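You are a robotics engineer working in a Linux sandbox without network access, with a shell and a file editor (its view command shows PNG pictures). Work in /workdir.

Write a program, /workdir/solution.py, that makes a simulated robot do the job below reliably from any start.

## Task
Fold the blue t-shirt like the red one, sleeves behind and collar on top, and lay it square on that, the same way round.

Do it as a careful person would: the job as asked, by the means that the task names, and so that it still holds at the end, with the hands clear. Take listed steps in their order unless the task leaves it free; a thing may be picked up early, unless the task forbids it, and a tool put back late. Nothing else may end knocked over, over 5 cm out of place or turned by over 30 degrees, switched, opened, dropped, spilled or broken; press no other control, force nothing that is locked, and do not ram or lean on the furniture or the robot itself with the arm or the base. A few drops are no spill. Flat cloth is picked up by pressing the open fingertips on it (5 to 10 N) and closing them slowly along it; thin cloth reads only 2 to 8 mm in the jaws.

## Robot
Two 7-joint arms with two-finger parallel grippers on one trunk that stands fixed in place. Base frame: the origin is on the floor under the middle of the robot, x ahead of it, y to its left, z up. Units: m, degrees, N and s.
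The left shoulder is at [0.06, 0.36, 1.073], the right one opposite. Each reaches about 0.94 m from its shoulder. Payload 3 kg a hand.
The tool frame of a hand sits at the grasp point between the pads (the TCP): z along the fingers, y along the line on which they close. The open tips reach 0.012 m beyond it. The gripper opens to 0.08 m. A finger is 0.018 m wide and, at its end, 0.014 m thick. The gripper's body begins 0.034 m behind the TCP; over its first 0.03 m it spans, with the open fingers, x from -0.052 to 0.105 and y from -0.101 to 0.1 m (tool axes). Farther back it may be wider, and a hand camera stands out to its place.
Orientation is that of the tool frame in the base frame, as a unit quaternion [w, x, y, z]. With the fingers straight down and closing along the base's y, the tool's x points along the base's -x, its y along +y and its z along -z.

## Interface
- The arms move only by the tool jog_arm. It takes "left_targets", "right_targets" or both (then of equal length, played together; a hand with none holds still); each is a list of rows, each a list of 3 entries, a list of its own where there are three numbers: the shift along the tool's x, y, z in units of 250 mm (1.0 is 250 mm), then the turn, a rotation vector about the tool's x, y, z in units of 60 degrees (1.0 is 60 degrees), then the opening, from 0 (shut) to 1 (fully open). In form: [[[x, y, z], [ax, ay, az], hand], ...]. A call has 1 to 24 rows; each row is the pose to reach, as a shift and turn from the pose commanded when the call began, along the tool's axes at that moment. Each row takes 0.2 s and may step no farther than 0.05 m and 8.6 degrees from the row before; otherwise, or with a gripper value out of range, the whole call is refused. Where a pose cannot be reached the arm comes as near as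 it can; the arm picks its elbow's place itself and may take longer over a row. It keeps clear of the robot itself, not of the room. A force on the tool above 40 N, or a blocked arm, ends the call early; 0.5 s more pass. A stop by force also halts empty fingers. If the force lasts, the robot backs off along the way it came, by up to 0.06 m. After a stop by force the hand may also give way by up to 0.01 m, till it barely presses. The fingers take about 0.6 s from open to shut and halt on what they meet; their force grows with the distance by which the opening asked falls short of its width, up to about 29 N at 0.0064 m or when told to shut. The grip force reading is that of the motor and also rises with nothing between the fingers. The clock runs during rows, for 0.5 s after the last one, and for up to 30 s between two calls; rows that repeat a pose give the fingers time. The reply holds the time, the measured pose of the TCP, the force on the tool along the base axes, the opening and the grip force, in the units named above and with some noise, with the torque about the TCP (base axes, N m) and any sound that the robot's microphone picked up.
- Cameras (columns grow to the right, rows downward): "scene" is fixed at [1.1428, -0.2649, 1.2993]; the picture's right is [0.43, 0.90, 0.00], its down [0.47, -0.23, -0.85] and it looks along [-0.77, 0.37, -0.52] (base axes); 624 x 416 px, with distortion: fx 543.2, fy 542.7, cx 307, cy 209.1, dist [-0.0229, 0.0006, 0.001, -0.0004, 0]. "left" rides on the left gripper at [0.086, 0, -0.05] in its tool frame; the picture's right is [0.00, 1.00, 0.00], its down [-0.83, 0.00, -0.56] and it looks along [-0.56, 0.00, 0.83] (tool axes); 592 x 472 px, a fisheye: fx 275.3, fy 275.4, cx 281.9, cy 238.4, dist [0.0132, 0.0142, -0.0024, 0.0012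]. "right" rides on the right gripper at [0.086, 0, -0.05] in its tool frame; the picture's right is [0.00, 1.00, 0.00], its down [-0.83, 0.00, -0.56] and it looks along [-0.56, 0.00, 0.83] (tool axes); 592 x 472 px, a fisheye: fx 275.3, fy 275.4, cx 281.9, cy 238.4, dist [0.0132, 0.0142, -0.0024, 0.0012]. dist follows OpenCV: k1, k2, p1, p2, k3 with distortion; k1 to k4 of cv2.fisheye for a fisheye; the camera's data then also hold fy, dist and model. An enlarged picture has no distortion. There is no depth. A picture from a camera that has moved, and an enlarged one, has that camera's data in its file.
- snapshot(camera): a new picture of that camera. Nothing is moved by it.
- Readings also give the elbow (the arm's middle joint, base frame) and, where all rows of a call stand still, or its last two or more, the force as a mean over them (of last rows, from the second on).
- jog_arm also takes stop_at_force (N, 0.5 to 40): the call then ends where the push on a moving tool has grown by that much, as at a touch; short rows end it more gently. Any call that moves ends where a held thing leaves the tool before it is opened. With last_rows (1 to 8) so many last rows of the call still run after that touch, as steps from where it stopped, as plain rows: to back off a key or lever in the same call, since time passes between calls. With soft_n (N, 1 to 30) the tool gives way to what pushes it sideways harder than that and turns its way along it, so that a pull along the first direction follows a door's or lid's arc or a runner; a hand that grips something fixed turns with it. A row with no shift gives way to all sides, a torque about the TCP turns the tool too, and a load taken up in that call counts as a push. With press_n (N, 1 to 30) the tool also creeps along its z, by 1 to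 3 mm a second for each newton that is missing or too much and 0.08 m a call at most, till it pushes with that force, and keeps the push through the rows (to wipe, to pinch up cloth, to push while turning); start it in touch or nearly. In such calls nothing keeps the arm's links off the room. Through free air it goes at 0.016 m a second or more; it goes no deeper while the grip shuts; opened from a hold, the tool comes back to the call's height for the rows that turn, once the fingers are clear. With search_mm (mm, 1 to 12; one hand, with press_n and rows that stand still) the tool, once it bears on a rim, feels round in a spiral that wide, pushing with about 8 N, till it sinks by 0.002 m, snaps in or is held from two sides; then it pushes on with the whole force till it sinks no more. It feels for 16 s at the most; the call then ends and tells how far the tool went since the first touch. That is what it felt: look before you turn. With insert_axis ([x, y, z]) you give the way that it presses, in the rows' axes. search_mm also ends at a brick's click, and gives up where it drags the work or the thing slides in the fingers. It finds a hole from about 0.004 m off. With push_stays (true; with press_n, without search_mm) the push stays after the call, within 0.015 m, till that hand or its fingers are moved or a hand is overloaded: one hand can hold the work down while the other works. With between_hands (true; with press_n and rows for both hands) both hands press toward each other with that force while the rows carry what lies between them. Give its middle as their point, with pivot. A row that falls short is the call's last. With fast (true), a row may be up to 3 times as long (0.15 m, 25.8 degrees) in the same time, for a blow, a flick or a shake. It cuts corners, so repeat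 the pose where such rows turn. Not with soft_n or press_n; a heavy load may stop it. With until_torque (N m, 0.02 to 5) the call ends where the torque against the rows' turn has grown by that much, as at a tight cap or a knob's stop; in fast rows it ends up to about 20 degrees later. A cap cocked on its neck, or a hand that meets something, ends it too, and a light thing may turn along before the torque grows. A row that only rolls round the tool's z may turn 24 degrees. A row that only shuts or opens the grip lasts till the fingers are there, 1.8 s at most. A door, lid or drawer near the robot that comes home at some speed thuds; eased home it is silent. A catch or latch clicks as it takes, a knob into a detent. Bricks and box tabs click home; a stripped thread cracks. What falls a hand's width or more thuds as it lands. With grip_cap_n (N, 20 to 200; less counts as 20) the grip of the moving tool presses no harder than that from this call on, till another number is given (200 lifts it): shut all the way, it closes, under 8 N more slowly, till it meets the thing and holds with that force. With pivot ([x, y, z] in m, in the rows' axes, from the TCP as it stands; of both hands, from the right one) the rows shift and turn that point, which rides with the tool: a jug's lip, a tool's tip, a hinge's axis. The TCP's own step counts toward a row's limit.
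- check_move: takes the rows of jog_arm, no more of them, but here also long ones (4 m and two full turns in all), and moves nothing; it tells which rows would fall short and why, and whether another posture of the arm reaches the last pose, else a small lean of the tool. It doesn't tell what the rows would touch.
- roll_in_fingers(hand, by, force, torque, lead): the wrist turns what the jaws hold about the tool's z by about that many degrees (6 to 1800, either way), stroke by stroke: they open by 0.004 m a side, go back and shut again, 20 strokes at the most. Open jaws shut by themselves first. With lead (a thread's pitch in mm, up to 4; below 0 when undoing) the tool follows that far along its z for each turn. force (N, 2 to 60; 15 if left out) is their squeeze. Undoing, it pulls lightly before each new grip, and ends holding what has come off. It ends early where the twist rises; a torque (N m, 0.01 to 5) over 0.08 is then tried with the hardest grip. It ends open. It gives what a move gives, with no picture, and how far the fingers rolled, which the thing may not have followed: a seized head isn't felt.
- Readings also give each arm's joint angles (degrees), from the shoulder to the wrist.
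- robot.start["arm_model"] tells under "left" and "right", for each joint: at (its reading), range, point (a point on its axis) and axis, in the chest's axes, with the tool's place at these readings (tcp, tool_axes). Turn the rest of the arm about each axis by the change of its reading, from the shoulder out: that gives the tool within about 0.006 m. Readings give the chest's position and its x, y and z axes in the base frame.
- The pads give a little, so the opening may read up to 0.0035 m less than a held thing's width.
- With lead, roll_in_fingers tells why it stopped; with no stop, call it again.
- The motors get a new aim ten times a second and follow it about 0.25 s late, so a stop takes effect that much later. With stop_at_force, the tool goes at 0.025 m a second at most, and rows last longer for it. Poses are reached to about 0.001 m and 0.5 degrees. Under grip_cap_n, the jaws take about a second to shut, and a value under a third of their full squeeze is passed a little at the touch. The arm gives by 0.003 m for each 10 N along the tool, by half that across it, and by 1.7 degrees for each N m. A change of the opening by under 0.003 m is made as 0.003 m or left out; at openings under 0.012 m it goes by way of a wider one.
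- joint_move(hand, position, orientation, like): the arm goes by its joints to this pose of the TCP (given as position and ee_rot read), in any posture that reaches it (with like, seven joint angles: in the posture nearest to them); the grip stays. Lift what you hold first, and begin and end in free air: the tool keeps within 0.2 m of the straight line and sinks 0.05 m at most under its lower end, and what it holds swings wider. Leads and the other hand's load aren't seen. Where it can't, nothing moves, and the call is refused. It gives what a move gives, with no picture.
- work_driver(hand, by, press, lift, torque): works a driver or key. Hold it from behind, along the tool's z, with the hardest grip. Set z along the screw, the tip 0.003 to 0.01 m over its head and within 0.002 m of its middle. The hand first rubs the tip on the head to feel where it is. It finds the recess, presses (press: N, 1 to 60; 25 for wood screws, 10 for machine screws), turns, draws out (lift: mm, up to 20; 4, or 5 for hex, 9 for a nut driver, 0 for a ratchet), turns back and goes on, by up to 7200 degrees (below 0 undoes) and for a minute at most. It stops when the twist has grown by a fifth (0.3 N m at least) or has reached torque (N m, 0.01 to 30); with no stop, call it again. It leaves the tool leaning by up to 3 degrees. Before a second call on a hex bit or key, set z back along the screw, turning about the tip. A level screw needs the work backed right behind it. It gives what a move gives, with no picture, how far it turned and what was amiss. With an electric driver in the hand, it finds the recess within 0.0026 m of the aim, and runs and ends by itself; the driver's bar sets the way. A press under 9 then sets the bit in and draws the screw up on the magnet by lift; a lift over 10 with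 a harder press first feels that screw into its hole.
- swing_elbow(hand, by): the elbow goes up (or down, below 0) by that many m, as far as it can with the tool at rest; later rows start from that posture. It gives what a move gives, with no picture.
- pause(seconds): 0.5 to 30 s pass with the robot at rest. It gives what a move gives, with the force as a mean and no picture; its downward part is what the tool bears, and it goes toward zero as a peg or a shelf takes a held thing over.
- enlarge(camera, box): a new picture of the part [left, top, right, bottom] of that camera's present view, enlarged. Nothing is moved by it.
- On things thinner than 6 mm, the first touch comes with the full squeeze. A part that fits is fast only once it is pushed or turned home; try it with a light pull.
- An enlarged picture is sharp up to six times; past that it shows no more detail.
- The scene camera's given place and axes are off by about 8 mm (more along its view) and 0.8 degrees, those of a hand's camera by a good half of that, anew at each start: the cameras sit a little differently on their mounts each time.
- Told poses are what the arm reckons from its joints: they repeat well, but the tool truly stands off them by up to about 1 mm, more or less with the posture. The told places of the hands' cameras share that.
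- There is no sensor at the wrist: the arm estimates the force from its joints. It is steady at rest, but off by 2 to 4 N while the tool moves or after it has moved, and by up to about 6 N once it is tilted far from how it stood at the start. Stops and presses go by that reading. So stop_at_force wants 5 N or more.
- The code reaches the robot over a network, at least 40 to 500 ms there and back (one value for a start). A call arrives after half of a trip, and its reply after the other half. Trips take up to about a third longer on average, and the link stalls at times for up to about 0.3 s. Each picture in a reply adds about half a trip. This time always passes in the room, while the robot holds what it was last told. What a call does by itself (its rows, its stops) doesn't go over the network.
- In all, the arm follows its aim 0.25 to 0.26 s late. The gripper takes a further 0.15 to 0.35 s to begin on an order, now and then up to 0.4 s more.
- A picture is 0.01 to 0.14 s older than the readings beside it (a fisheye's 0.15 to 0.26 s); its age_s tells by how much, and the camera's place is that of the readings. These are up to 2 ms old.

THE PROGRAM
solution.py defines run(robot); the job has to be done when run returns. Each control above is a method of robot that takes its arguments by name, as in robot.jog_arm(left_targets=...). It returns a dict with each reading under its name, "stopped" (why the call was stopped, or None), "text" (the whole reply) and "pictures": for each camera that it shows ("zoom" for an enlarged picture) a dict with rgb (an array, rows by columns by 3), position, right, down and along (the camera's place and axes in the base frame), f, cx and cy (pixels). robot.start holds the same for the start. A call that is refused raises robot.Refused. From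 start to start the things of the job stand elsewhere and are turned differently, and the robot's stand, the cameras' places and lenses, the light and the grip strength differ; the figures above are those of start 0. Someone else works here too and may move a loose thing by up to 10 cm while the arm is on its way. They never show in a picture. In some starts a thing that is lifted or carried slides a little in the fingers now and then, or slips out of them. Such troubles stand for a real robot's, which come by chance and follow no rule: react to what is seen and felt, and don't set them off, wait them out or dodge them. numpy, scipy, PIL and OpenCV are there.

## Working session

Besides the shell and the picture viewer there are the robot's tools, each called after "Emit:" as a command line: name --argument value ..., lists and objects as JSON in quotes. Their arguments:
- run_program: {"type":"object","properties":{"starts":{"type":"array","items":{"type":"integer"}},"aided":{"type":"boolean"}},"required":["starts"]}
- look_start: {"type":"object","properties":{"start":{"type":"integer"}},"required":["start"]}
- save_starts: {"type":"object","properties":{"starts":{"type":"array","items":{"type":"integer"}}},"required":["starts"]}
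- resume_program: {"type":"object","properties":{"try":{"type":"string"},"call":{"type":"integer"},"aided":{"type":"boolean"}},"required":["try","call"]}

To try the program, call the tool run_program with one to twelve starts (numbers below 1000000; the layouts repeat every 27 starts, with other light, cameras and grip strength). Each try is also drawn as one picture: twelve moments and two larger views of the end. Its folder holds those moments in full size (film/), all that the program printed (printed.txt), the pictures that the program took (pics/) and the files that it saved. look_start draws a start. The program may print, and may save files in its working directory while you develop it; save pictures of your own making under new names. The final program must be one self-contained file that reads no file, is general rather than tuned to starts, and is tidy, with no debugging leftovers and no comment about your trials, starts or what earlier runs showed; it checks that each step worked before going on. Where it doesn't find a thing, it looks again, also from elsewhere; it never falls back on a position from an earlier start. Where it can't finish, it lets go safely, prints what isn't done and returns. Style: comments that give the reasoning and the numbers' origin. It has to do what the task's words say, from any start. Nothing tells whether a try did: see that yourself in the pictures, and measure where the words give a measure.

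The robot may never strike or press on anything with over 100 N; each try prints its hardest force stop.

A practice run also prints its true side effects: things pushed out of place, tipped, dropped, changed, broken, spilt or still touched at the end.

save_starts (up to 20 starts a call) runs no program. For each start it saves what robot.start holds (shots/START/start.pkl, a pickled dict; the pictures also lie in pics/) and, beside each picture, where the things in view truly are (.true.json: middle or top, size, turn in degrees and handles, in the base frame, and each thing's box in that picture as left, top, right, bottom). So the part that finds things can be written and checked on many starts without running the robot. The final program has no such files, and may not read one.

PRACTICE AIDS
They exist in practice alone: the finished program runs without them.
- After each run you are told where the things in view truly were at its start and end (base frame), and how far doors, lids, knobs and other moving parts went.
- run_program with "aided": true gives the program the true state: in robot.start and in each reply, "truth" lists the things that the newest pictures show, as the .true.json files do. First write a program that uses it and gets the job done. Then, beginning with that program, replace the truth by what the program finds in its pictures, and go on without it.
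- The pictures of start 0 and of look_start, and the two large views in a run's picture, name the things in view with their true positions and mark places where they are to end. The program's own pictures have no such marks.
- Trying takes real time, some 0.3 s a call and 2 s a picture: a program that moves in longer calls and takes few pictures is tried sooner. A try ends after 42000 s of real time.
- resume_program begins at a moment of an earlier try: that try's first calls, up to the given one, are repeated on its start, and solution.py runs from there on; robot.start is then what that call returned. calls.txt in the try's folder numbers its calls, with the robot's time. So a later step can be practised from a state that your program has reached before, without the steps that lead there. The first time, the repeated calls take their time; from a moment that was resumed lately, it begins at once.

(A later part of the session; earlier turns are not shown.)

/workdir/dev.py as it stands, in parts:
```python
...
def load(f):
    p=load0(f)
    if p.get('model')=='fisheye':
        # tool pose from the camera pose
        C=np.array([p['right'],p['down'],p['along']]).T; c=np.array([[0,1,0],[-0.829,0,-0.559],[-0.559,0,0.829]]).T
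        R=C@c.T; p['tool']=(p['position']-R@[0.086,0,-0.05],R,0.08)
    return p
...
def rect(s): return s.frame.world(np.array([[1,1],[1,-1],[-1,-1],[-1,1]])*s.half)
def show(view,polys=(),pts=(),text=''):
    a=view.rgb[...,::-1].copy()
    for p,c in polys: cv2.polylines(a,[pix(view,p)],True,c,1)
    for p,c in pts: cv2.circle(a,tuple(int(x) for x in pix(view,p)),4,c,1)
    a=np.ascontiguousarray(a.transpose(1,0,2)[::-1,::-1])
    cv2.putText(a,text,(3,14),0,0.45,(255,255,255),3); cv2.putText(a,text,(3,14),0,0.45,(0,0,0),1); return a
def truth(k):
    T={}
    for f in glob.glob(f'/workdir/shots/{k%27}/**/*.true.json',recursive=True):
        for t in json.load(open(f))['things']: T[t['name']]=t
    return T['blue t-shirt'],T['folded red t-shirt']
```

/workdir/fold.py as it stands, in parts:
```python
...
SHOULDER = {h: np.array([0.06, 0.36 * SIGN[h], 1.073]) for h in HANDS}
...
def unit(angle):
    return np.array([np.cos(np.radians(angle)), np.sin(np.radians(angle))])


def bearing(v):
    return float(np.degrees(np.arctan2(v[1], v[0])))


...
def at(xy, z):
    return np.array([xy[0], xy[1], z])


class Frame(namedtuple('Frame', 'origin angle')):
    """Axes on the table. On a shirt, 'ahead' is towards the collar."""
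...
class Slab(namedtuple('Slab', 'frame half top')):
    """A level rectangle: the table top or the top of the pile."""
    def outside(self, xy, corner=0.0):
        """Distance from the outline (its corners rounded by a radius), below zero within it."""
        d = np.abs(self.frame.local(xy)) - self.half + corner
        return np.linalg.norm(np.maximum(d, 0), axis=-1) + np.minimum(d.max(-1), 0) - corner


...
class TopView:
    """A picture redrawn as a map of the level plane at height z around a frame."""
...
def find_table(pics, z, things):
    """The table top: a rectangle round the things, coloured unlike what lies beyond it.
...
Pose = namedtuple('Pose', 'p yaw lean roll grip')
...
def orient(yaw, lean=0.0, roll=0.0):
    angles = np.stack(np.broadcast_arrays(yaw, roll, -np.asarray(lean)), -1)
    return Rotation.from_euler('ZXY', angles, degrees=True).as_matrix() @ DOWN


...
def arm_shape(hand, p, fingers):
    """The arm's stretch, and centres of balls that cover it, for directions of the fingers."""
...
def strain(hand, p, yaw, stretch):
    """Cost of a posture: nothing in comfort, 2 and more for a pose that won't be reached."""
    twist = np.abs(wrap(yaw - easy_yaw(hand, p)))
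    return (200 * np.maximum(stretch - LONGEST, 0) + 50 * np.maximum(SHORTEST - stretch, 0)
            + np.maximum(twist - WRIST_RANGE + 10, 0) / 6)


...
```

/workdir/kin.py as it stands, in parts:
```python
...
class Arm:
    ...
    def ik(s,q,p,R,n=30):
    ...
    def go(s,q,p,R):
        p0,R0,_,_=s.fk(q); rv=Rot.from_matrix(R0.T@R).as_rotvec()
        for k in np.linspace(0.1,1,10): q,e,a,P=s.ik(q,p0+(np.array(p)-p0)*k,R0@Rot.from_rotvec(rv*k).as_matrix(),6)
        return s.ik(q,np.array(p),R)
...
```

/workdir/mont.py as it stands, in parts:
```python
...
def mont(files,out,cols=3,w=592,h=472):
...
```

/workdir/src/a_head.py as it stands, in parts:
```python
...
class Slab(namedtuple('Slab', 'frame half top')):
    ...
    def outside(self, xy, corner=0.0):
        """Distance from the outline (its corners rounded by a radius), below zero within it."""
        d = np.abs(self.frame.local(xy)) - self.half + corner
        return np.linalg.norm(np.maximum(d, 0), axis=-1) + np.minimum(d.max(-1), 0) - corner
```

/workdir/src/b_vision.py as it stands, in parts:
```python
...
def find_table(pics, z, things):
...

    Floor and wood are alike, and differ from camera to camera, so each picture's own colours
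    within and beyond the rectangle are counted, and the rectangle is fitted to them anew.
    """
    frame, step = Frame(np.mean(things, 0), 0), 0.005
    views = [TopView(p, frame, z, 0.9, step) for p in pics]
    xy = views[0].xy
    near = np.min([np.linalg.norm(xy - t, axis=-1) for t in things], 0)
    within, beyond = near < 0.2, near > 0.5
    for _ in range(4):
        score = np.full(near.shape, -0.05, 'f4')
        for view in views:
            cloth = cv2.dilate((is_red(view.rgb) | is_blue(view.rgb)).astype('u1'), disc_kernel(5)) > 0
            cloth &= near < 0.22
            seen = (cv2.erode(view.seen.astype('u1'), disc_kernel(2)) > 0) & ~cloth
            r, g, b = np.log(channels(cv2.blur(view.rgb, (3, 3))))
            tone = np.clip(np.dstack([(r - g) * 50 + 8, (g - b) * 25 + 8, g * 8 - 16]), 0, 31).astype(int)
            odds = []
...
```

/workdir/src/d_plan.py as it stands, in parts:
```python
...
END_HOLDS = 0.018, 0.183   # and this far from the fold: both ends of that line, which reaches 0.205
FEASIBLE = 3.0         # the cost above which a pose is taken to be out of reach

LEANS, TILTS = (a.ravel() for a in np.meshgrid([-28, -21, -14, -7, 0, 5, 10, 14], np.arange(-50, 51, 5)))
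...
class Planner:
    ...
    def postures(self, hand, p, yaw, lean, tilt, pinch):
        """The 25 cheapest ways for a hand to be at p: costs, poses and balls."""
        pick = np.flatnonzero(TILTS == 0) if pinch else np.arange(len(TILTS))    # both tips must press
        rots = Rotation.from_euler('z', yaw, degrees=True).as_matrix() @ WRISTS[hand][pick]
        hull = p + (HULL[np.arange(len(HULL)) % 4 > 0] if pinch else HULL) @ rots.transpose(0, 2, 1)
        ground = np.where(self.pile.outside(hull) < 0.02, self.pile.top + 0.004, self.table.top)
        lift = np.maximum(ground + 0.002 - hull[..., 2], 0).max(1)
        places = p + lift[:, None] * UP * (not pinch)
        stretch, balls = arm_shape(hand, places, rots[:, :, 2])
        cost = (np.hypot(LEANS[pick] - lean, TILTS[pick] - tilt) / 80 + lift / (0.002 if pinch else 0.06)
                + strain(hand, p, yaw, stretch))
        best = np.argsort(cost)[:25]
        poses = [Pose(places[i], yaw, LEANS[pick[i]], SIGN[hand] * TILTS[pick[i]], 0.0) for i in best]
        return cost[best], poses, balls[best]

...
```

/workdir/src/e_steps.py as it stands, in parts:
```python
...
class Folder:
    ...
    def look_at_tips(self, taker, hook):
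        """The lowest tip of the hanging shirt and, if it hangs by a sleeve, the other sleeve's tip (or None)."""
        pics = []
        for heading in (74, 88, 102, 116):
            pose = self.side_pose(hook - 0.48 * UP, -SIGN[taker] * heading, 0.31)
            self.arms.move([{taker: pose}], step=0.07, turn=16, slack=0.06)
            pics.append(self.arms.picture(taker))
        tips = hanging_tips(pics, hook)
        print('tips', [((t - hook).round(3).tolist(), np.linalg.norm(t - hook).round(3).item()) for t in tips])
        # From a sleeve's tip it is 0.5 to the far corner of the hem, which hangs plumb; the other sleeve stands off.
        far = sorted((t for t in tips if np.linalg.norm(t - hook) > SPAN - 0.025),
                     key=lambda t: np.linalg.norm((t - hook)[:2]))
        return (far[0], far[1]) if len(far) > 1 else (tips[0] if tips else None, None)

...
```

Emit:
run_program --starts '[115,142,169,196,223,250,140,150,154,143,147,152]' --aided true

```text
start 115: the program ran to its end; ended at 42 s after 43 calls; force stops 0; side effects: none; picture: runs/021_start115/film.png
truly, at the start (base frame, m): blue t-shirt middle [0.717, 0.09, 0.752], its own corners (two of the hem, then the upper outer ends) [[0.67, 0.06, 0.733], [0.72, 0.097, 0.732], [0.758, 0.034, 0.731], [0.658, 0.198, 0.732]], the middle of its top edge [0.758, 0.131, 0.732], 22% lying open; folded red t-shirt middle [0.781, 0.405, 0.761], turned -97.0 degrees; folded white t-shirt middle [0.787, 0.399, 0.74], turned -98.0 degrees
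truly, at the end (base frame, m): blue t-shirt middle [0.717, 0.09, 0.752], its own corners (two of the hem, then the upper outer ends) [[0.67, 0.06, 0.733], [0.72, 0.097, 0.732], [0.758, 0.034, 0.731], [0.658, 0.198, 0.732]], the middle of its top edge [0.758, 0.131, 0.732], 22% lying open

start 142: the program ran to its end; ended at 67 s after 53 calls; force stops 0; side effects: shirt pile was pushed out of place; picture: runs/021_start142/film.png
truly, at the start (base frame, m): blue t-shirt middle [0.717, 0.09, 0.752], its own corners (two of the hem, then the upper outer ends) [[0.67, 0.06, 0.733], [0.72, 0.097, 0.732], [0.758, 0.034, 0.731], [0.658, 0.198, 0.732]], the middle of its top edge [0.758, 0.131, 0.732], 22% lying open; folded red t-shirt middle [0.781, 0.405, 0.761], turned -97.0 degrees
truly, at the end (base frame, m): blue t-shirt middle [0.717, 0.09, 0.752], its own corners (two of the hem, then the upper outer ends) [[0.67, 0.06, 0.733], [0.72, 0.097, 0.732], [0.758, 0.034, 0.731], [0.658, 0.198, 0.732]], the middle of its top edge [0.758, 0.131, 0.732], 22% lying open

start 169: the program ran to its end; ended at 66 s after 54 calls; force stops 0; side effects: shirt pile was pushed out of place; picture: runs/021_start169/film.png
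truly, at the start (base frame, m): blue t-shirt middle [0.717, 0.09, 0.752], its own corners (two of the hem, then the upper outer ends) [[0.67, 0.06, 0.733], [0.72, 0.097, 0.732], [0.758, 0.034, 0.731], [0.658, 0.198, 0.732]], the middle of its top edge [0.758, 0.131, 0.732], 22% lying open; folded red t-shirt middle [0.781, 0.405, 0.761], turned -97.0 degrees; folded white t-shirt middle [0.787, 0.399, 0.74], turned -98.0 degrees
truly, at the end (base frame, m): blue t-shirt middle [0.717, 0.09, 0.752], its own corners (two of the hem, then the upper outer ends) [[0.67, 0.06, 0.733], [0.72, 0.097, 0.732], [0.758, 0.034, 0.731], [0.658, 0.198, 0.732]], the middle of its top edge [0.758, 0.131, 0.732], 22% lying open

start 196: the program ran to its end; ended at 65 s after 55 calls; force stops 0; side effects: shirt pile was pushed out of place; picture: runs/021_start196/film.png
truly, at the start (base frame, m): blue t-shirt middle [0.717, 0.09, 0.752], its own corners (two of the hem, then the upper outer ends) [[0.67, 0.06, 0.733], [0.72, 0.097, 0.732], [0.758, 0.034, 0.731], [0.658, 0.198, 0.732]], the middle of its top edge [0.758, 0.131, 0.732], 22% lying open; folded red t-shirt middle [0.781, 0.405, 0.761], turned -97.0 degrees
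truly, at the end (base frame, m): blue t-shirt middle [0.717, 0.09, 0.752], its own corners (two of the hem, then the upper outer ends) [[0.67, 0.06, 0.733], [0.72, 0.097, 0.732], [0.758, 0.034, 0.731], [0.658, 0.198, 0.732]], the middle of its top edge [0.758, 0.131, 0.732], 22% lying open

start 223: the program ran to its end; ended at 82 s after 53 calls; force stops 0; side effects: shirt pile was pushed out of place; picture: runs/021_start223/film.png
truly, at the start (base frame, m): blue t-shirt middle [0.717, 0.09, 0.752], its own corners (two of the hem, then the upper outer ends) [[0.67, 0.06, 0.733], [0.72, 0.097, 0.732], [0.758, 0.034, 0.731], [0.658, 0.198, 0.732]], the middle of its top edge [0.758, 0.131, 0.732], 22% lying open; folded red t-shirt middle [0.781, 0.405, 0.761], turned -97.0 degrees
truly, at the end (base frame, m): blue t-shirt middle [0.717, 0.09, 0.752], its own corners (two of the hem, then the upper outer ends) [[0.67, 0.06, 0.733], [0.72, 0.097, 0.732], [0.758, 0.034, 0.731], [0.658, 0.198, 0.732]], the middle of its top edge [0.758, 0.131, 0.732], 22% lying open

start 250: the program ran to its end; ended at 76 s after 58 calls; force stops 0; side effects: shirt pile was pushed out of place; picture: runs/021_start250/film.png
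truly, at the start (base frame, m): blue t-shirt middle [0.717, 0.09, 0.752], its own corners (two of the hem, then the upper outer ends) [[0.67, 0.06, 0.733], [0.72, 0.096, 0.732], [0.758, 0.033, 0.731], [0.658, 0.198, 0.732]], the middle of its top edge [0.758, 0.131, 0.732], 22% lying open; folded red t-shirt middle [0.781, 0.405, 0.761], turned -97.0 degrees; folded white t-shirt middle [0.787, 0.399, 0.74], turned -98.0 degrees
truly, at the end (base frame, m): blue t-shirt middle [0.717, 0.09, 0.752], its own corners (two of the hem, then the upper outer ends) [[0.67, 0.06, 0.733], [0.72, 0.096, 0.732], [0.758, 0.033, 0.731], [0.658, 0.198, 0.732]], the middle of its top edge [0.758, 0.131, 0.732], 22% lying open

start 140: the program ran to its end; ended at 102 s after 60 calls; force stops 0; side effects: none; picture: runs/021_start140/film.png
truly, at the start (base frame, m): blue t-shirt middle [0.446, -0.419, 0.752], its own corners (two of the hem, then the upper outer ends) [[0.39, -0.421, 0.733], [0.452, -0.415, 0.732], [0.452, -0.489, 0.731], [0.45, -0.296, 0.732]], the middle of its top edge [0.502, -0.404, 0.732], 22% lying open; folded red t-shirt middle [0.445, -0.12, 0.761], turned -99.0 degrees; folded white t-shirt middle [0.451, -0.127, 0.74], turned -100.0 degrees
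truly, at the end (base frame, m): blue t-shirt middle [0.446, -0.419, 0.752], its own corners (two of the hem, then the upper outer ends) [[0.39, -0.421, 0.733], [0.452, -0.415, 0.732], [0.452, -0.489, 0.731], [0.45, -0.296, 0.732]], the middle of its top edge [0.502, -0.404, 0.732], 22% lying open

start 150: the program ran to its end; ended at 38 s after 39 calls; force stops 0; side effects: shirt pile is still touched; picture: runs/021_start150/film.png
truly, at the start (base frame, m): blue t-shirt middle [0.479, -0.429, 0.752], its own corners (two of the hem, then the upper outer ends) [[0.428, -0.45, 0.733], [0.484, -0.423, 0.732], [0.51, -0.492, 0.731], [0.44, -0.312, 0.732]], the middle of its top edge [0.527, -0.396, 0.732], 22% lying open; folded red t-shirt middle [0.494, -0.092, 0.761], turned -93.0 degrees; folded white t-shirt middle [0.501, -0.094, 0.74], turned -94.0 degrees
truly, at the end (base frame, m): blue t-shirt middle [0.479, -0.429, 0.752], its own corners (two of the hem, then the upper outer ends) [[0.428, -0.45, 0.733], [0.484, -0.423, 0.732], [0.51, -0.492, 0.731], [0.44, -0.312, 0.732]], the middle of its top edge [0.527, -0.396, 0.732], 22% lying open; folded red t-shirt middle [0.494, -0.092, 0.759], turned -93.0 degrees; folded white t-shirt middle [0.501, -0.094, 0.74], turned -94.0 degrees

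start 154: the program ran to its end; ended at 43 s after 40 calls; force stops 0; side effects: shirt pile is still touched; picture: runs/021_start154/film.png
truly, at the start (base frame, m): blue t-shirt middle [0.421, -0.431, 0.752], its own corners (two of the hem, then the upper outer ends) [[0.367, -0.444, 0.733], [0.426, -0.426, 0.732], [0.44, -0.499, 0.731], [0.401, -0.31, 0.732]], the middle of its top edge [0.473, -0.406, 0.732], 22% lying open; folded red t-shirt middle [0.542, -0.147, 0.761], turned -82.0 degrees; folded white t-shirt middle [0.55, -0.139, 0.74], turned -83.0 degrees
truly, at the end (base frame, m): blue t-shirt middle [0.421, -0.431, 0.752], its own corners (two of the hem, then the upper outer ends) [[0.367, -0.444, 0.733], [0.426, -0.426, 0.732], [0.44, -0.499, 0.731], [0.401, -0.31, 0.732]], the middle of its top edge [0.473, -0.406, 0.732], 22% lying open; folded red t-shirt middle [0.542, -0.147, 0.759], turned -82.0 degrees; folded white t-shirt middle [0.55, -0.139, 0.74], turned -83.0 degrees

start 143: the program ran to its end; ended at 95 s after 63 calls; force stops 0; side effects: none; picture: runs/021_start143/film.png
truly, at the start (base frame, m): blue t-shirt middle [0.661, 0.014, 0.752], its own corners (two of the hem, then the upper outer ends) [[0.662, -0.041, 0.733], [0.657, 0.021, 0.732], [0.73, 0.02, 0.731], [0.538, 0.02, 0.732]], the middle of its top edge [0.647, 0.071, 0.732], 22% lying open; folded red t-shirt middle [0.512, 0.266, 0.761], turned -65.0 degrees; folded white t-shirt middle [0.516, 0.269, 0.74], turned -66.0 degrees
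truly, at the end (base frame, m): blue t-shirt middle [0.661, 0.014, 0.752], its own corners (two of the hem, then the upper outer ends) [[0.662, -0.041, 0.733], [0.657, 0.021, 0.732], [0.73, 0.02, 0.731], [0.538, 0.02, 0.732]], the middle of its top edge [0.647, 0.071, 0.732], 22% lying open

start 147: the program ran to its end; ended at 56 s after 48 calls; force stops 0; side effects: shirt pile is still touched; picture: runs/021_start147/film.png
truly, at the start (base frame, m): blue t-shirt middle [0.719, -0.076, 0.752], its own corners (two of the hem, then the upper outer ends) [[0.683, -0.119, 0.733], [0.72, -0.069, 0.732], [0.774, -0.119, 0.731], [0.63, 0.009, 0.732]], the middle of its top edge [0.745, -0.025, 0.732], 22% lying open; folded red t-shirt middle [0.563, 0.093, 0.761], turned -46.0 degrees; folded white t-shirt middle [0.568, 0.097, 0.74], turned -47.0 degrees
truly, at the end (base frame, m): blue t-shirt middle [0.719, -0.076, 0.752], its own corners (two of the hem, then the upper outer ends) [[0.683, -0.119, 0.733], [0.72, -0.069, 0.732], [0.774, -0.119, 0.731], [0.63, 0.009, 0.732]], the middle of its top edge [0.745, -0.025, 0.732], 22% lying open; folded red t-shirt middle [0.563, 0.093, 0.759], turned -46.0 degrees; folded white t-shirt middle [0.568, 0.097, 0.74], turned -47.0 degrees

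start 152: the program ran to its end; ended at 51 s after 42 calls; force stops 0; side effects: shirt pile is still touched; picture: runs/021_start152/film.png
truly, at the start (base frame, m): blue t-shirt middle [0.629, 0.071, 0.752], its own corners (two of the hem, then the upper outer ends) [[0.602, 0.023, 0.733], [0.629, 0.078, 0.732], [0.692, 0.041, 0.731], [0.525, 0.137, 0.732]], the middle of its top edge [0.645, 0.127, 0.732], 22% lying open; folded red t-shirt middle [0.461, 0.3, 0.761], turned -25.0 degrees; folded white t-shirt middle [0.463, 0.307, 0.74], turned -26.0 degrees
truly, at the end (base frame, m): blue t-shirt middle [0.629, 0.071, 0.752], its own corners (two of the hem, then the upper outer ends) [[0.602, 0.023, 0.733], [0.629, 0.078, 0.732], [0.692, 0.041, 0.731], [0.525, 0.137, 0.732]], the middle of its top edge [0.645, 0.127, 0.732], 22% lying open; folded red t-shirt middle [0.461, 0.3, 0.758], turned -25.0 degrees; folded white t-shirt middle [0.463, 0.307, 0.74], turned -26.0 degrees
```

```bash
cd /workdir; for k in 142 223; do grep -v "pics/" runs/021_start$k/log.txt | tail -22 | sed 's/ e\[[^]]*\]//g; s/ r\[.*//' | cut -c1-700; done; for k in 143 140; do grep -v "pics/\|^[0-9]* \[" runs/021_start$k/log.txt; grep '!!' runs/021_start$k/log.txt | cut -c1-400; done; grep '!!' runs/021*/log.txt | sed 's/ l\[.*w[0-9.]* e\[[^]]*\]//' | cut -c1-300
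```

```text
32 [32] t=30.4 feel>press>stay n4 l[0.363, 0.571, 1.077] F-1.9 w0.08
33 [36] t=34.3 look>travel>move n10F l[0.726, 0.353, 1.015] F-1.5 w0.08
34 [37] t=35.4 look>pause n0 l[0.725, 0.354, 1.015] F-1.4 w0.08
36 [39] t=38.4 feel>travel>move n7F l[0.782, 0.402, 0.806] F-0.7 w0.04
37 [41] t=41.4 feel>press>stay n12 l[0.781, 0.403, 0.78] F3.5 w0.0398
38 [44] t=42.8 feel>press>stay n4 l[0.781, 0.403, 0.779] F5.1 w0.04
pile Slab(frame=Frame(origin=array([0.78074303, 0.40218728]), angle=np.float64(-5.643437814419713)), half=array([0.11501449, 0.09238386]), top=np.float64(0.7671))
[{'name': 'folded red t-shirt', 'centre': [0.781, 0.405, 0.758], 'size': [0.189, 0.229, 0.021], 'yaw': -97.0, 'tilt': 0, 'foot_top_z': [0.748, 0.769]}, {'name': 'folded white t-shirt', 'centre': [0.787, 0.399, 0.74], 'size': [0.189, 0.229, 0.021], 'yaw': -98.0, 'tilt': 0, 'foot_top_z': [0.728, 0.752]}]
40 [98] t=55.7 move n9F l[0.792, 0.527, 0.75] F-0.4 w0.08
42 [100] t=57.0  n3 l[0.791, 0.502, 0.752] F-0.7 w0.08
[0.3, 0.3, -0.7]
43 [101] t=58.2  n3 l[0.788, 0.471, 0.752] F-1.3 w0.08
[0.6, -1.2, -1.3]
[{'name': 'folded white t-shirt', 'centre': [0.782, 0.364, 0.74], 'size': [0.189, 0.229, 0.021], 'yaw': -99.0, 'tilt': 0, 'foot_top_z': [0.728, 0.752]}, {'name': 'folded red t-shirt', 'centre': [0.776, 0.371, 0.761], 'size': [0.189, 0.229, 0.021], 'yaw': -98.0, 'tilt': 0, 'foot_top_z': [0.751, 0.772]}]
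46 [104] t=59.8  n3 l[0.785, 0.442, 0.753] F-0.2 w0.08
[0.9, -1.0, -0.2]
[{'name': 'folded white t-shirt', 'centre': [0.78, 0.335, 0.74], 'size': [0.189, 0.229, 0.021], 'yaw': -99.0, 'tilt': 0, 'foot_top_z': [0.728, 0.752]}, {'name': 'folded red t-shirt', 'centre': [0.774, 0.341, 0.761], 'size': [0.189, 0.229, 0.021], 'yaw': -98.0, 'tilt': 0, 'foot_top_z': [0.751, 0.772]}]
49 [107] t=61.3  n2 l[0.786, 0.462, 0.753] F0.0 w0.08
50 [107] t=62.1 move n1 l[0.786, 0.462, 0.752] F-0.5 w0.08
51 [108] t=63.3 raise_elbows n0 l[0.786, 0.462, 0.752] F-0.3 w0.08
52 [109] t=66.3 move n8F l[0.366, 0.573, 1.092] F-1.2 w0.08
53 [110] t=67.2 raise_elbows n0 l[0.366, 0.573, 1.092] F-1.2 w0.08
32 [38] t=40.7 feel>press>stay n4 l[0.363, 0.572, 1.076] F1.5 w0.0799
33 [42] t=44.1 look>travel>move n9F l[0.734, 0.323, 1.015] F1.1 w0.0799
34 [43] t=45.5 look>pause n0 l[0.734, 0.324, 1.015] F0.7 w0.0799
36 [46] t=49.3 feel>travel>move n7F l[0.78, 0.404, 0.805] F-1.4 w0.0401
37 [49] t=52.6 feel>press>stay n12 l[0.781, 0.403, 0.78] F1.9 w0.0401
38 [51] t=54.3 feel>press>stay n4 l[0.781, 0.404, 0.78] F3.7 w0.0401
pile Slab(frame=Frame(origin=array([0.78097113, 0.40396287]), angle=np.float64(-6.234767678677372)), half=array([0.11320385, 0.09245871]), top=np.float64(0.7675))
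[{'name': 'folded red t-shirt', 'centre': [0.781, 0.405, 0.759], 'size': [0.189, 0.229, 0.021], 'yaw': -97.0, 'tilt': 0, 'foot_top_z': [0.749, 0.769]}, {'name': 'folded white t-shirt', 'centre': [0.787, 0.399, 0.74], 'size': [0.189, 0.229, 0.021], 'yaw': -98.0, 'tilt': 0, 'foot_top_z': [0.728, 0.752]}]
40 [101] t=66.7 move n10F l[0.794, 0.528, 0.749] F0.3 w0.0799
42 [104] t=68.8  n3 l[0.793, 0.504, 0.752] F-1.4 w0.0799
[0.3, -0.4, -1.4]
43 [106] t=70.4  n4 l[0.788, 0.473, 0.751] F-0.8 w0.0799
[0.0, -0.4, -0.8]
[{'name': 'folded white t-shirt', 'centre': [0.781, 0.366, 0.74], 'size': [0.189, 0.229, 0.021], 'yaw': -99.0, 'tilt': 0, 'foot_top_z': [0.728, 0.752]}, {'name': 'folded red t-shirt', 'centre': [0.775, 0.372, 0.761], 'size': [0.189, 0.229, 0.021], 'yaw': -98.0, 'tilt': 0, 'foot_top_z': [0.751, 0.772]}]
46 [109] t=73.1  n3 l[0.785, 0.444, 0.752] F-0.3 w0.0799
[-0.1, 0.6, -0.3]
[{'name': 'folded white t-shirt', 'centre': [0.778, 0.337, 0.74], 'size': [0.189, 0.229, 0.021], 'yaw': -99.0, 'tilt': 0, 'foot_top_z': [0.728, 0.752]}, {'name': 'folded red t-shirt', 'centre': [0.772, 0.344, 0.761], 'size': [0.189, 0.229, 0.021], 'yaw': -98.0, 'tilt': 0, 'foot_top_z': [0.751, 0.772]}]
49 [112] t=75.4  n2 l[0.788, 0.464, 0.751] F0.9 w0.0799
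50 [113] t=76.5 move n1 l[0.788, 0.464, 0.752] F1.0 w0.0799
51 [113] t=77.9 raise_elbows n0 l[0.788, 0.464, 0.752] F-0.1 w0.0799
52 [115] t=80.6 move n8F l[0.364, 0.572, 1.092] F-0.4 w0.0799
53 [116] t=81.7 raise_elbows n0 l[0.365, 0.573, 1.091] F-0.4 w0.0799
mounts [[1.7, -1.1, -1.9, -0.33, 0.26, -0.38], [0.5, -2.0, 7.1, -0.58, 0.2, 0.05]]
heading 60 a move fell short by 0.395 (out of reach)
right 60 [-68.6, -80.1, 42.2, 173.8, 73.6, 83.3, -89.2]
heading 74 a move fell short by 0.372 (out of reach)
right 74 [-85.5, -98.6, 50.6, 173.6, 85.8, 108.6, -94.6]
heading 88 a move fell short by 0.396 (out of reach)
right 88 [-86.0, -98.8, 51.2, 173.7, 87.5, 110.0, -95.5]
right 102 [-130.0, -55.0, 115.7, 119.3, 102.8, 135.2, -151.2]
heading 60 a move fell short by 0.392 (out of reach)
left 60 [-71.3, -82.6, 43.8, 173.7, 75.2, 87.1, -90.3]
heading 74 a move fell short by 0.370 (out of reach)
left 74 [-85.5, -98.5, 50.4, 173.8, 86.0, 108.9, -94.7]
heading 88 a move fell short by 0.394 (out of reach)
left 88 [-86.2, -98.6, 51.2, 173.6, 87.4, 110.5, -95.8]
left 102 [-130.1, -55.0, 115.8, 119.2, 102.9, 135.2, -151.2]
47 [103] t=64.7  n7F l[0.49, 0.101, 1.42] F0.1 w0.0799 e[0.16, 0.31, 1.38] r[0.353, -0.428, 1.038] F-0.3 w0.0799 e[0.0, -0.06, 1.19]  !! right hand out of reach, approached as far as the arm can: row 3 (row 3: joint 4 at its end (1 is at the shoulder); short by 0.031 m and 8.0 degrees)
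48 [105] t=66.3  n5F l[0.49, 0.101, 1.42] F0.3 w0.0799 e[0.16, 0.31, 1.38] r[0.356, -0.42, 1.035] F2.3 w0.0799 e[0.1, -0.04, 1.08]  !! right hand out of reach, approached as far as the arm can: row 1 (row 1: joint 2, 4 at its end (1 is at the shoulder); short by 0.041 m and 12.0 degrees)
49 [105] t=67.2  n6F l[0.49, 0.101, 1.42] F0.3 w0.0799 e[0.16, 0.31, 1.38] r[0.36, -0.416, 1.033] F2.5 w0.0799 e[0.1, -0.04, 1.08]  !! right hand out of reach, approached as far as the arm can: row 1 (row 1: joint 2, 4 at its end (1 is at the shoulder); short by 0.038 m and 12.0 degrees)
56 [115] t=82.8  n7F l[0.353, 0.426, 1.037] F0.5 w0.0799 e[0.02, 0.05, 1.17] r[0.489, -0.099, 1.421] F0.0 w0.0799 e[0.14, -0.21, 1.35]  !! left hand out of reach, approached as far as the arm can: row 3 (row 3: joint 4 at its end (1 is at the shoulder); short by 0.029 m and 7.0 degrees)
57 [115] t=84.3  n5F l[0.356, 0.418, 1.034] F1.0 w0.0799 e[0.1, 0.04, 1.08] r[0.489, -0.099, 1.42] F0.2 w0.0799 e[0.14, -0.21, 1.35]  !! left hand out of reach, approached as far as the arm can: row 1 (row 1: joint 2, 4 at its end (1 is at the shoulder); short by 0.042 m and 12.0 degrees)
58 [116] t=85.1  n6F l[0.36, 0.415, 1.033] F-0.2 w0.0799 e[0.1, 0.04, 1.08] r[0.49, -0.099, 1.42] F0.4 w0.0799 e[0.14, -0.21, 1.35]  !! left hand out of reach, approached as far as the arm can: row 1 (row 1: joint 2, 4 at its end (1 is at the shoulder); short by 0.038 m and 12.0 degrees)
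mounts [[1.5, 3.3, -18.7, 0.24, -0.12, 0.02], [4.2, -0.1, -0.3, -0.01, 0.17, 0.31]]
heading 60 a move fell short by 0.394 (out of reach)
right 60 [-69.8, -80.5, 43.5, 173.6, 74.6, 84.6, -89.8]
heading 74 a move fell short by 0.370 (out of reach)
right 74 [-85.2, -98.7, 51.1, 173.8, 86.6, 108.6, -94.3]
heading 88 a move fell short by 0.393 (out of reach)
right 88 [-85.8, -98.7, 51.8, 173.7, 88.0, 110.1, -95.5]
right 102 [-130.7, -54.1, 116.6, 118.9, 101.6, 134.3, -151.5]
heading 60 a move fell short by 0.393 (out of reach)
left 60 [-71.1, -82.5, 44.1, 173.7, 75.4, 86.8, -89.9]
heading 74 a move fell short by 0.369 (out of reach)
left 74 [-85.2, -98.5, 50.7, 173.8, 86.2, 108.6, -94.2]
heading 88 a move fell short by 0.393 (out of reach)
left 88 [-85.7, -98.7, 51.4, 173.8, 87.8, 110.1, -95.4]
left 102 [-130.5, -54.6, 116.3, 119.0, 102.2, 134.6, -151.4]
44 [108] t=69.5  n7F l[0.49, 0.1, 1.42] F-0.4 w0.0799 e[0.15, 0.31, 1.38] r[0.355, -0.427, 1.035] F1.5 w0.0799 e[0.01, -0.06, 1.18]  !! right hand out of reach, approached as far as the arm can: row 3 (row 3: joint 4 at its end (1 is at the shoulder); short by 0.029 m and 7.0 degrees)
45 [109] t=71.2  n5F l[0.49, 0.101, 1.42] F0.3 w0.0799 e[0.15, 0.31, 1.38] r[0.358, -0.418, 1.033] F1.4 w0.0799 e[0.1, -0.04, 1.08]  !! right hand out of reach, approached as far as the arm can: row 1 (row 1: joint 2, 4 at its end (1 is at the shoulder); short by 0.041 m and 12.0 degrees)
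46 [110] t=72.2  n6F l[0.49, 0.101, 1.42] F0.1 w0.0799 e[0.16, 0.31, 1.38] r[0.361, -0.414, 1.032] F1.3 w0.0799 e[0.1, -0.04, 1.08]  !! right hand out of reach, approached as far as the arm can: row 1 (row 1: joint 2, 4 at its end (1 is at the shoulder); short by 0.038 m and 12.0 degrees)
53 [120] t=89.1  n7F l[0.354, 0.426, 1.036] F0.3 w0.0799 e[0.01, 0.05, 1.17] r[0.489, -0.1, 1.421] F0.7 w0.0799 e[0.14, -0.22, 1.36]  !! left hand out of reach, approached as far as the arm can: row 3 (row 3: joint 4 at its end (1 is at the shoulder); short by 0.029 m and 7.0 degrees)
54 [121] t=90.8  n5F l[0.357, 0.417, 1.034] F0.4 w0.0799 e[0.1, 0.04, 1.08] r[0.489, -0.101, 1.421] F2.2 w0.0799 e[0.14, -0.22, 1.36]  !! left hand out of reach, approached as far as the arm can: row 1 (row 1: joint 2, 4 at its end (1 is at the shoulder); short by 0.042 m and 12.0 degrees)
55 [122] t=91.7  n6F l[0.36, 0.414, 1.033] F1.1 w0.0799 e[0.1, 0.04, 1.08] r[0.49, -0.1, 1.421] F1.8 w0.0799 e[0.14, -0.22, 1.36]  !! left hand out of reach, approached as far as the arm can: row 1 (row 1: joint 2, 4 at its end (1 is at the shoulder); short by 0.038 m and 12.0 degrees)
runs/021_start140/log.txt:44 [108] t=69.5  n7F  !! right hand out of reach, approached as far as the arm can: row 3 (row 3: joint 4 at its end (1 is at the shoulder); short by 0.029 m and 7.0 degrees)
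runs/021_start140/log.txt:45 [109] t=71.2  n5F  !! right hand out of reach, approached as far as the arm can: row 1 (row 1: joint 2, 4 at its end (1 is at the shoulder); short by 0.041 m and 12.0 degrees)
runs/021_start140/log.txt:46 [110] t=72.2  n6F  !! right hand out of reach, approached as far as the arm can: row 1 (row 1: joint 2, 4 at its end (1 is at the shoulder); short by 0.038 m and 12.0 degrees)
runs/021_start140/log.txt:53 [120] t=89.1  n7F  !! left hand out of reach, approached as far as the arm can: row 3 (row 3: joint 4 at its end (1 is at the shoulder); short by 0.029 m and 7.0 degrees)
runs/021_start140/log.txt:54 [121] t=90.8  n5F  !! left hand out of reach, approached as far as the arm can: row 1 (row 1: joint 2, 4 at its end (1 is at the shoulder); short by 0.042 m and 12.0 degrees)
runs/021_start140/log.txt:55 [122] t=91.7  n6F  !! left hand out of reach, approached as far as the arm can: row 1 (row 1: joint 2, 4 at its end (1 is at the shoulder); short by 0.038 m and 12.0 degrees)
runs/021_start143/log.txt:47 [103] t=64.7  n7F  !! right hand out of reach, approached as far as the arm can: row 3 (row 3: joint 4 at its end (1 is at the shoulder); short by 0.031 m and 8.0 degrees)
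runs/021_start143/log.txt:48 [105] t=66.3  n5F  !! right hand out of reach, approached as far as the arm can: row 1 (row 1: joint 2, 4 at its end (1 is at the shoulder); short by 0.041 m and 12.0 degrees)
runs/021_start143/log.txt:49 [105] t=67.2  n6F  !! right hand out of reach, approached as far as the arm can: row 1 (row 1: joint 2, 4 at its end (1 is at the shoulder); short by 0.038 m and 12.0 degrees)
runs/021_start143/log.txt:56 [115] t=82.8  n7F  !! left hand out of reach, approached as far as the arm can: row 3 (row 3: joint 4 at its end (1 is at the shoulder); short by 0.029 m and 7.0 degrees)
runs/021_start143/log.txt:57 [115] t=84.3  n5F  !! left hand out of reach, approached as far as the arm can: row 1 (row 1: joint 2, 4 at its end (1 is at the shoulder); short by 0.042 m and 12.0 degrees)
runs/021_start143/log.txt:58 [116] t=85.1  n6F  !! left hand out of reach, approached as far as the arm can: row 1 (row 1: joint 2, 4 at its end (1 is at the shoulder); short by 0.038 m and 12.0 degrees)
```

```bash
cd /workdir && grep -n -A14 "def look_at_tips" src_019/e_steps.py; cat > t15.py <<'EOF'
import dev,pickle,numpy as np
F=dev.F
from kin import Arm
d=pickle.load(open('shots/0/start.pkl','rb')); A=Arm(d['arm_model']['right'])
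hook=np.array([0.49,0.1,1.418]); level=0.728
rest=F.Pose(F.at(F.SHOULDER['right'][:2]+0.37*F.unit(-35),level+0.36),0,0,0,1)
side=lambda h,dist=0.31:F.Pose(hook-0.48*F.UP-F.at(dist*F.unit(h),0),h,88,0,1)
def path(q,a,b):
    worst=0; st=[]
    for f in np.linspace(0,1,12):
        p=a.p+(b.p-a.p)*f; R=F.orient(a.yaw+(b.yaw-a.yaw)*f,a.lean+(b.lean-a.lean)*f)
        q,e,an,P=A.ik(q,p,R); worst=max(worst,e); st.append(F.arm_shape('right',p,R[:,2])[0])
    print(round(b.yaw),round(worst,3),np.degrees(q).round(),np.round([min(st),st[-1]],3)); return q
q=A.go(A.at,rest.p,F.orient(0,0))[0]
for order in ((74,),(88,),(102,88,74,60),(116,102,88,74),(130,116,102,88)):
    print(); a=rest; qq=q
    for h in order: qq=path(qq,a,side(h)); a=side(h)
EOF
python3 t15.py
```

```text
286:    def look_at_tips(self, taker, hook):
287-        pics = []
288-        for heading in (78, 96, 114):
289-            pose = self.side_pose(hook - 0.48 * UP, -SIGN[taker] * heading, 0.31)
290-            self.arms.move([{taker: pose}], step=0.07, turn=16, slack=0.06)
291-            pics.append(self.arms.picture(taker))
292-        return hanging_tips(pics, hook)
293-
294-    def turn_holder(self, holder, by):
295-        """Turn the hanging shirt, which follows to within 5 degrees; returns how far the wrist allowed."""
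296-        now = self.arms.pose(holder)
297-        twist = wrap(now.yaw - easy_yaw(holder, now.p))
298-        by = np.clip(wrap(twist + by), 10 - WRIST_RANGE, WRIST_RANGE - 10) - twist
299-        self.arms.move([{holder: now._replace(yaw=now.yaw + by)}], ease=True)
300-        return by

74 0.085 [  42.    4.  -47.  163.  101.   89. -166.] [0.151 0.23 ]

88 0.0 [  96.  -56. -106.  146.   49.   46. -142.] [0.214 0.347]

102 0.0 [ 110.  -67. -111.  125.   26.   58. -123.] [0.258 0.47 ]
88 0.0 [  94.  -60. -105.  147.   44.   43. -139.] [0.347 0.347]
74 0.0 [  83.  -51.  -97.  164.   78.   39. -165.] [0.23 0.23]
60 0.067 [  52.  -17.  -51.  174.  121.   71. -178.] [0.143 0.143]

116 0.0 [ 127.  -78. -112.   96.   14.   77. -113.] [0.286 0.591]
102 0.0 [ 109.  -68. -110.  125.   25.   57. -122.] [0.47 0.47]
88 0.0 [  94.  -60. -105.  147.   44.   43. -139.] [0.347 0.347]
74 0.0 [  83.  -51.  -97.  164.   78.   39. -165.] [0.23 0.23]

130 0.0 [  -0.   71.    4.   46.   65.  121. -124.] [0.303 0.705]
116 0.0 [ -27.   50.   31.   93.   50.   94. -134.] [0.591 0.591]
102 0.0 [ -48.   40.   45.  121.   56.   77. -143.] [0.47 0.47]
88 0.0 [ -59.   25.   51.  143.   74.   73. -156.] [0.347 0.347]
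```

```bash
cd /workdir && sed -i 's/for heading in (74, 88, 102, 116):/for heading in (92, 80, 104, 116):    # from rest, 80 first would bring the wrist too near the shoulder/' src/e_steps.py && cat > t16.py <<'EOF'
import dev,pickle,sys,glob,numpy as np,cv2,mont
F=dev.F; sys.modules['fold']=F
ims=[]
for d in sorted(glob.glob('runs/021_*')):
    pics,mounts,level=pickle.load(open(d+'/pics.pkl','rb')); k=int(d.split('start')[1])
    hand=[(c,p) for c,p in pics if c!='scene']
    n=len(hand)-(2 if k==115 else 3)
    sv=[p for c,p in hand[n:n+2]]
    b,r=dev.truth(k); things=np.array([b['centre'][:2],r['centre'][:2]])
    t=F.find_table(sv,0.728,things); print(k,round(level,4),t.frame.origin.round(3),t.frame.angle,t.half)
    if k in(115,142,169,150):
      for p in sv:
        v=F.TopView(p,F.Frame(things.mean(0),0),0.728,0.8,0.003); ims.append(dev.show(v,[(dev.rect(t),(0,0,255))],text=str(k)))
mont.mont(ims,'tmp/a.jpg',4,480,480)
EOF
python3 t16.py
```

```text
115 0.718 [0.856 0.135] 0.0 [0.279 0.419]
140 0.7303 [ 0.556 -0.317] 0.0 [0.2815 0.419 ]
142 0.7306 [0.854 0.132] 0.0 [0.2815 0.4215]
143 0.7309 [0.724 0.133] -45.0 [0.419 0.279]
147 0.73 [0.758 0.03 ] -45.0 [0.419 0.279]
150 0.7304 [ 0.556 -0.318] 0.0 [0.2815 0.419 ]
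152 0.7301 [0.686 0.171] -45.0 [0.4165 0.2815]
154 0.7299 [ 0.554 -0.314] 0.0 [0.279  0.4165]
169 0.7315 [0.854 0.132] 0.0 [0.2815 0.4215]
196 0.7301 [0.859 0.135] 0.0 [0.2815 0.419 ]
223 0.7298 [0.854 0.13 ] 0.0 [0.2815 0.419 ]
250 0.7302 [0.854 0.135] 0.0 [0.2815 0.419 ]
```

View /workdir/tmp/a.jpg

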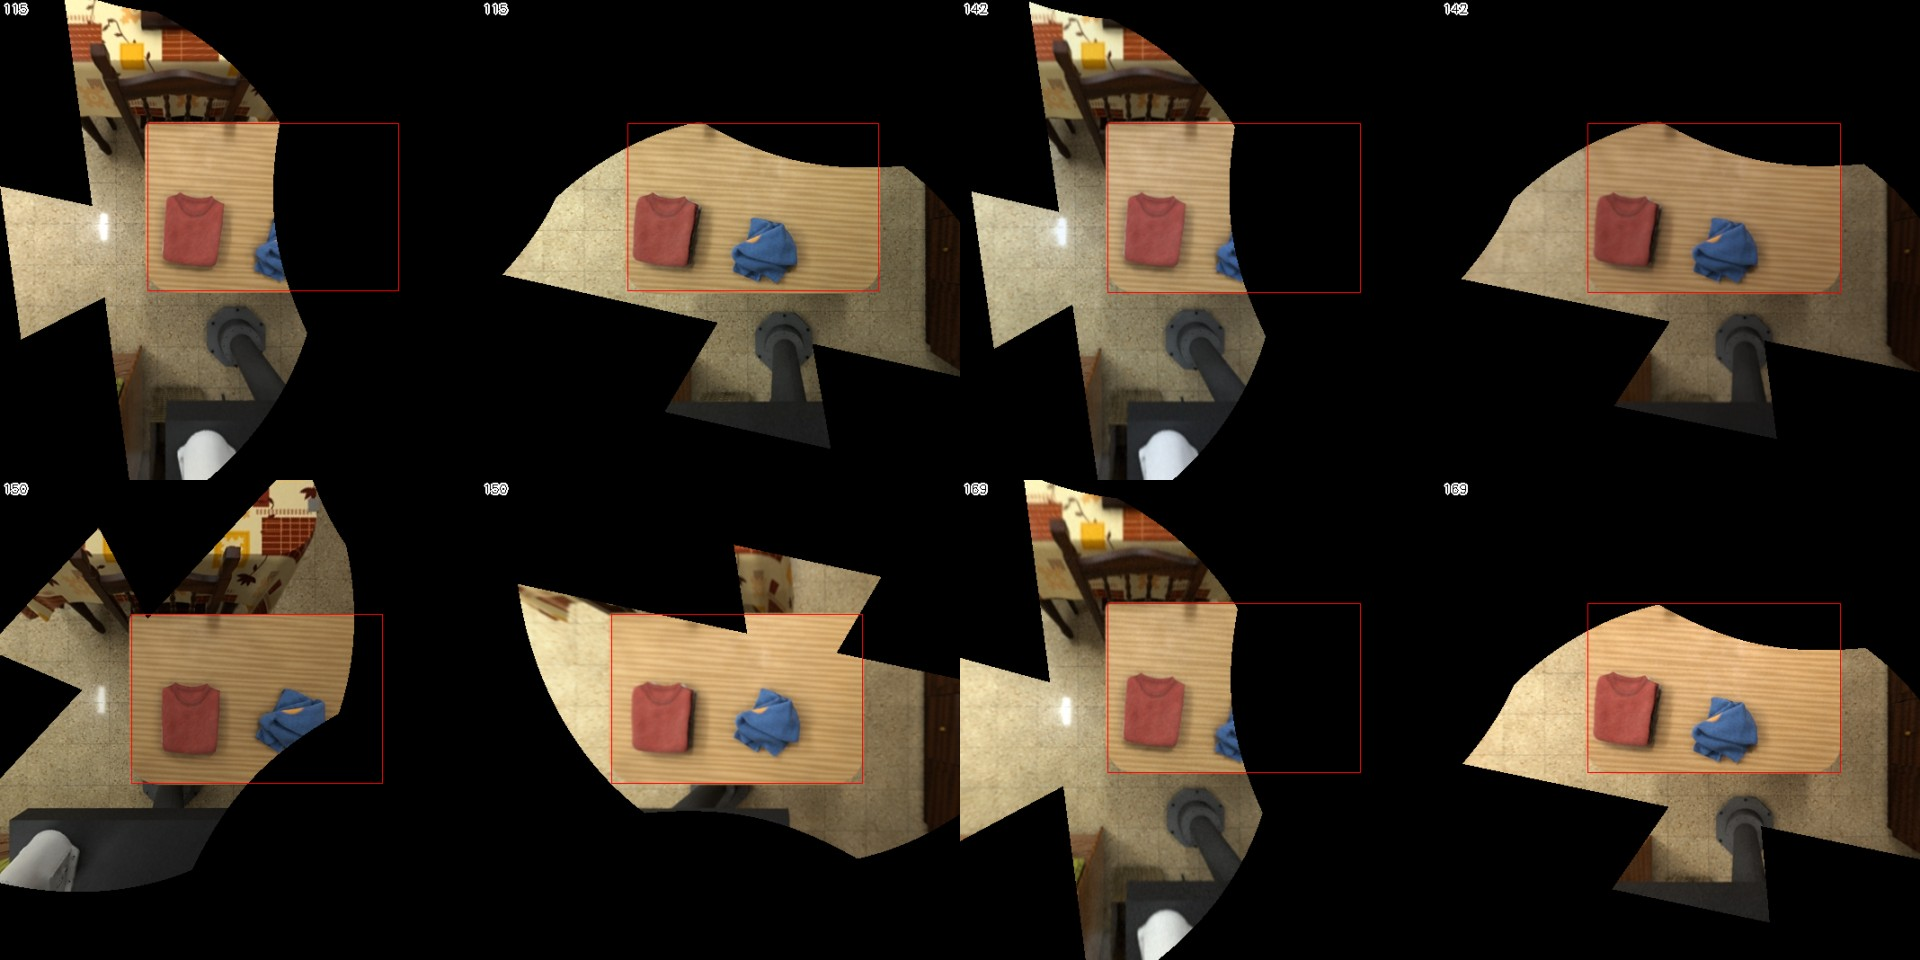

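```bash
cd /workdir && cat > t17.py <<'EOF'
import dev,pickle,sys,glob,numpy as np,cv2,mont,time
F=dev.F; sys.modules['fold']=F
rng=np.random.default_rng(0); bad=0;n=0
for d in sorted(glob.glob('runs/021_*')):
    pics,mounts,level=pickle.load(open(d+'/pics.pkl','rb')); k=int(d.split('start')[1])
    hand=[(c,p) for c,p in pics if c!='scene']
    m=len(hand)-(2 if k==115 else 3)
    sv=[p for c,p in hand[m:m+2]]
    b,r=dev.truth(k); things=np.array([b['centre'][:2],r['centre'][:2]])
    t0=F.find_table(sv,0.728,things); out=[]
    for i in range(8):
        t=F.find_table(sv,0.728+rng.uniform(-0.02,0.02),things+rng.uniform(-0.03,0.03,(2,2)))
        e=np.abs(t0.outside(dev.rect(t))).max(); out.append(round(e,3)); bad+=e>0.05; n+=1
    print(k,np.array(out),flush=True)
print(bad,n)
EOF
python3 t17.py
python3 - <<'EOF'
s=open('/workdir/src/b_vision.py').read()
s=s.replace("""    within, beyond = near < 0.2, near > 0.5
""","""    # The pile may lie at the very edge; only the stretch between the things is sure to be table.
    between = Frame(frame.origin, bearing(things[0] - things[1]))
    within = Slab(between, np.array([np.linalg.norm(things[0] - things[1]) / 2, 0.13]), z).outside(xy) < 0
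    beyond = near > 0.5
""")
open('/workdir/src/b_vision.py','w').write(s)
EOF
python3 t17.py
```

```text
115 [0.451 0.456 0.433 0.015 0.017 0.006 0.005 0.011]
140 [0.005 0.016 0.011 0.015 0.005 0.008 0.004 0.004]
142 [0.007 0.005 0.29  0.014 0.002 0.001 0.004 0.001]
143 [0.007 0.008 0.001 0.005 0.    0.013 0.022 0.005]
147 [0.003 0.008 0.006 0.008 0.011 0.013 0.01  0.003]
150 [0.003 0.004 0.006 0.003 0.014 0.005 0.007 0.004]
152 [0.01  0.003 0.004 0.    0.008 0.003 0.007 0.011]
154 [0.003 0.004 0.006 0.002 0.011 0.009 0.014 0.013]
169 [0.003 0.008 0.015 0.013 0.019 0.016 0.013 0.005]
196 [0.01  0.02  0.004 0.007 0.019 0.011 0.01  0.015]
223 [0.011 0.017 0.016 0.013 0.001 0.002 0.003 0.001]
250 [0.009 0.011 0.007 0.418 0.405 0.333 0.014 0.01 ]
7 96
115 [0.006 0.015 0.008 0.015 0.017 0.006 0.005 0.011]
140 [0.005 0.016 0.011 0.015 0.005 0.008 0.004 0.004]
142 [0.007 0.005 0.015 0.014 0.002 0.001 0.004 0.001]
143 [0.007 0.008 0.001 0.005 0.    0.013 0.022 0.005]
147 [0.003 0.008 0.006 0.008 0.011 0.013 0.01  0.003]
150 [0.003 0.004 0.006 0.003 0.014 0.005 0.007 0.004]
152 [0.01  0.003 0.004 0.    0.008 0.003 0.007 0.011]
154 [0.003 0.004 0.006 0.002 0.011 0.009 0.014 0.013]
169 [0.003 0.008 0.015 0.013 0.019 0.016 0.013 0.005]
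196 [0.01  0.02  0.004 0.007 0.019 0.011 0.01  0.015]
223 [0.011 0.017 0.016 0.013 0.001 0.002 0.003 0.001]
250 [0.009 0.011 0.007 0.002 0.014 0.003 0.014 0.01 ]
0 96
```

```bash
cd /workdir && cat t14.py && python3 - <<'EOF'
s=open('/workdir/src/a_head.py').read()
s=s.replace("""        return np.linalg.norm(np.maximum(d, 0), axis=-1) + np.minimum(d.max(-1), 0) - corner
""","""        return np.linalg.norm(np.maximum(d, 0), axis=-1) + np.minimum(d.max(-1), 0) - corner

    def past_far_edges(self, xy):
        \"\"\"Distance beyond those edges over which no arm comes in: chairs may stand against them.\"\"\"
        def past(points):
            local = self.frame.local(points)
            return np.concatenate([local - self.half, -local - self.half], -1)
        return past(xy)[..., past(np.array(list(SHOULDER.values()))).max(0) < 0].max(-1)
""")
open('/workdir/src/a_head.py','w').write(s)
s=open('/workdir/src/d_plan.py').read()
s=s.replace("""        cost = (np.hypot(LEANS[pick] - lean, TILTS[pick] - tilt) / 80 + lift / (0.002 if pinch else 0.06)
                + strain(hand, p, yaw, stretch))
""","""        low = hull[..., 2] < self.table.top + CHAIR
        cost = (np.hypot(LEANS[pick] - lean, TILTS[pick] - tilt) / 80 + lift / (0.002 if pinch else 0.06)
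                + strain(hand, p, yaw, stretch) + 200 * (low * self.table.past_far_edges(hull).clip(0)).max(1))
""")
s=s.replace("""FEASIBLE = 3.0 ""","""CHAIR = 0.22           # a chair's back may rise this far over the table
FEASIBLE = 3.0 """)
open('/workdir/src/d_plan.py','w').write(s)
EOF
grep -n "def in_the_room" -A6 src/d_plan.py
```

```text
from dev import *
import sys
exec(open('t4.py').read().split("for k,(T,pl) in S.items():")[0].split("import time")[1]); import time
for k,(T,pl) in S.items():
    if str(k%27) not in sys.argv[1:]: continue
    t=time.time(); P=F.Planner(T,pl)
    c1,f1=P.place_to_spread(); c2,f2=P.place_to_halve(); sc=P.stacking_costs(); c,side,order,e=P.side_hold(f2,sc)
    print(k%27,f'spread {c1:.2f} {f1.origin.round(2)} {f1.angle:.0f} stroke {P.spreading(f1,0.445)[0]:.2f} | halve {c2:.2f} {f2.origin.round(2)} {f2.angle:.0f} stroke {P.halving(f2)[0]:.2f} pinch {P.pinching(e,2)[0]:.2f} {side} {order} | stack',np.round(list(sc.values()),1),f'{time.time()-t:.1f}s')
    ims.append(draw(k,T,pl,f1,f2,e))
mont.mont(ims,'tmp/a.jpg',4,400,400)
137:    def in_the_room(self, points):
138-        """Cost of hands that leave the table, except towards the robot: other furniture may be there."""
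139-        out = self.table.outside(points)
140-        away = self.table.outside(1.1 * points) > out
141-        return (30 * np.maximum(out - 0.02, 0) * away + 30 * np.maximum(0.27 - points[..., 0], 0)).max(1)
142-
143-    def place_to_spread(self):
```

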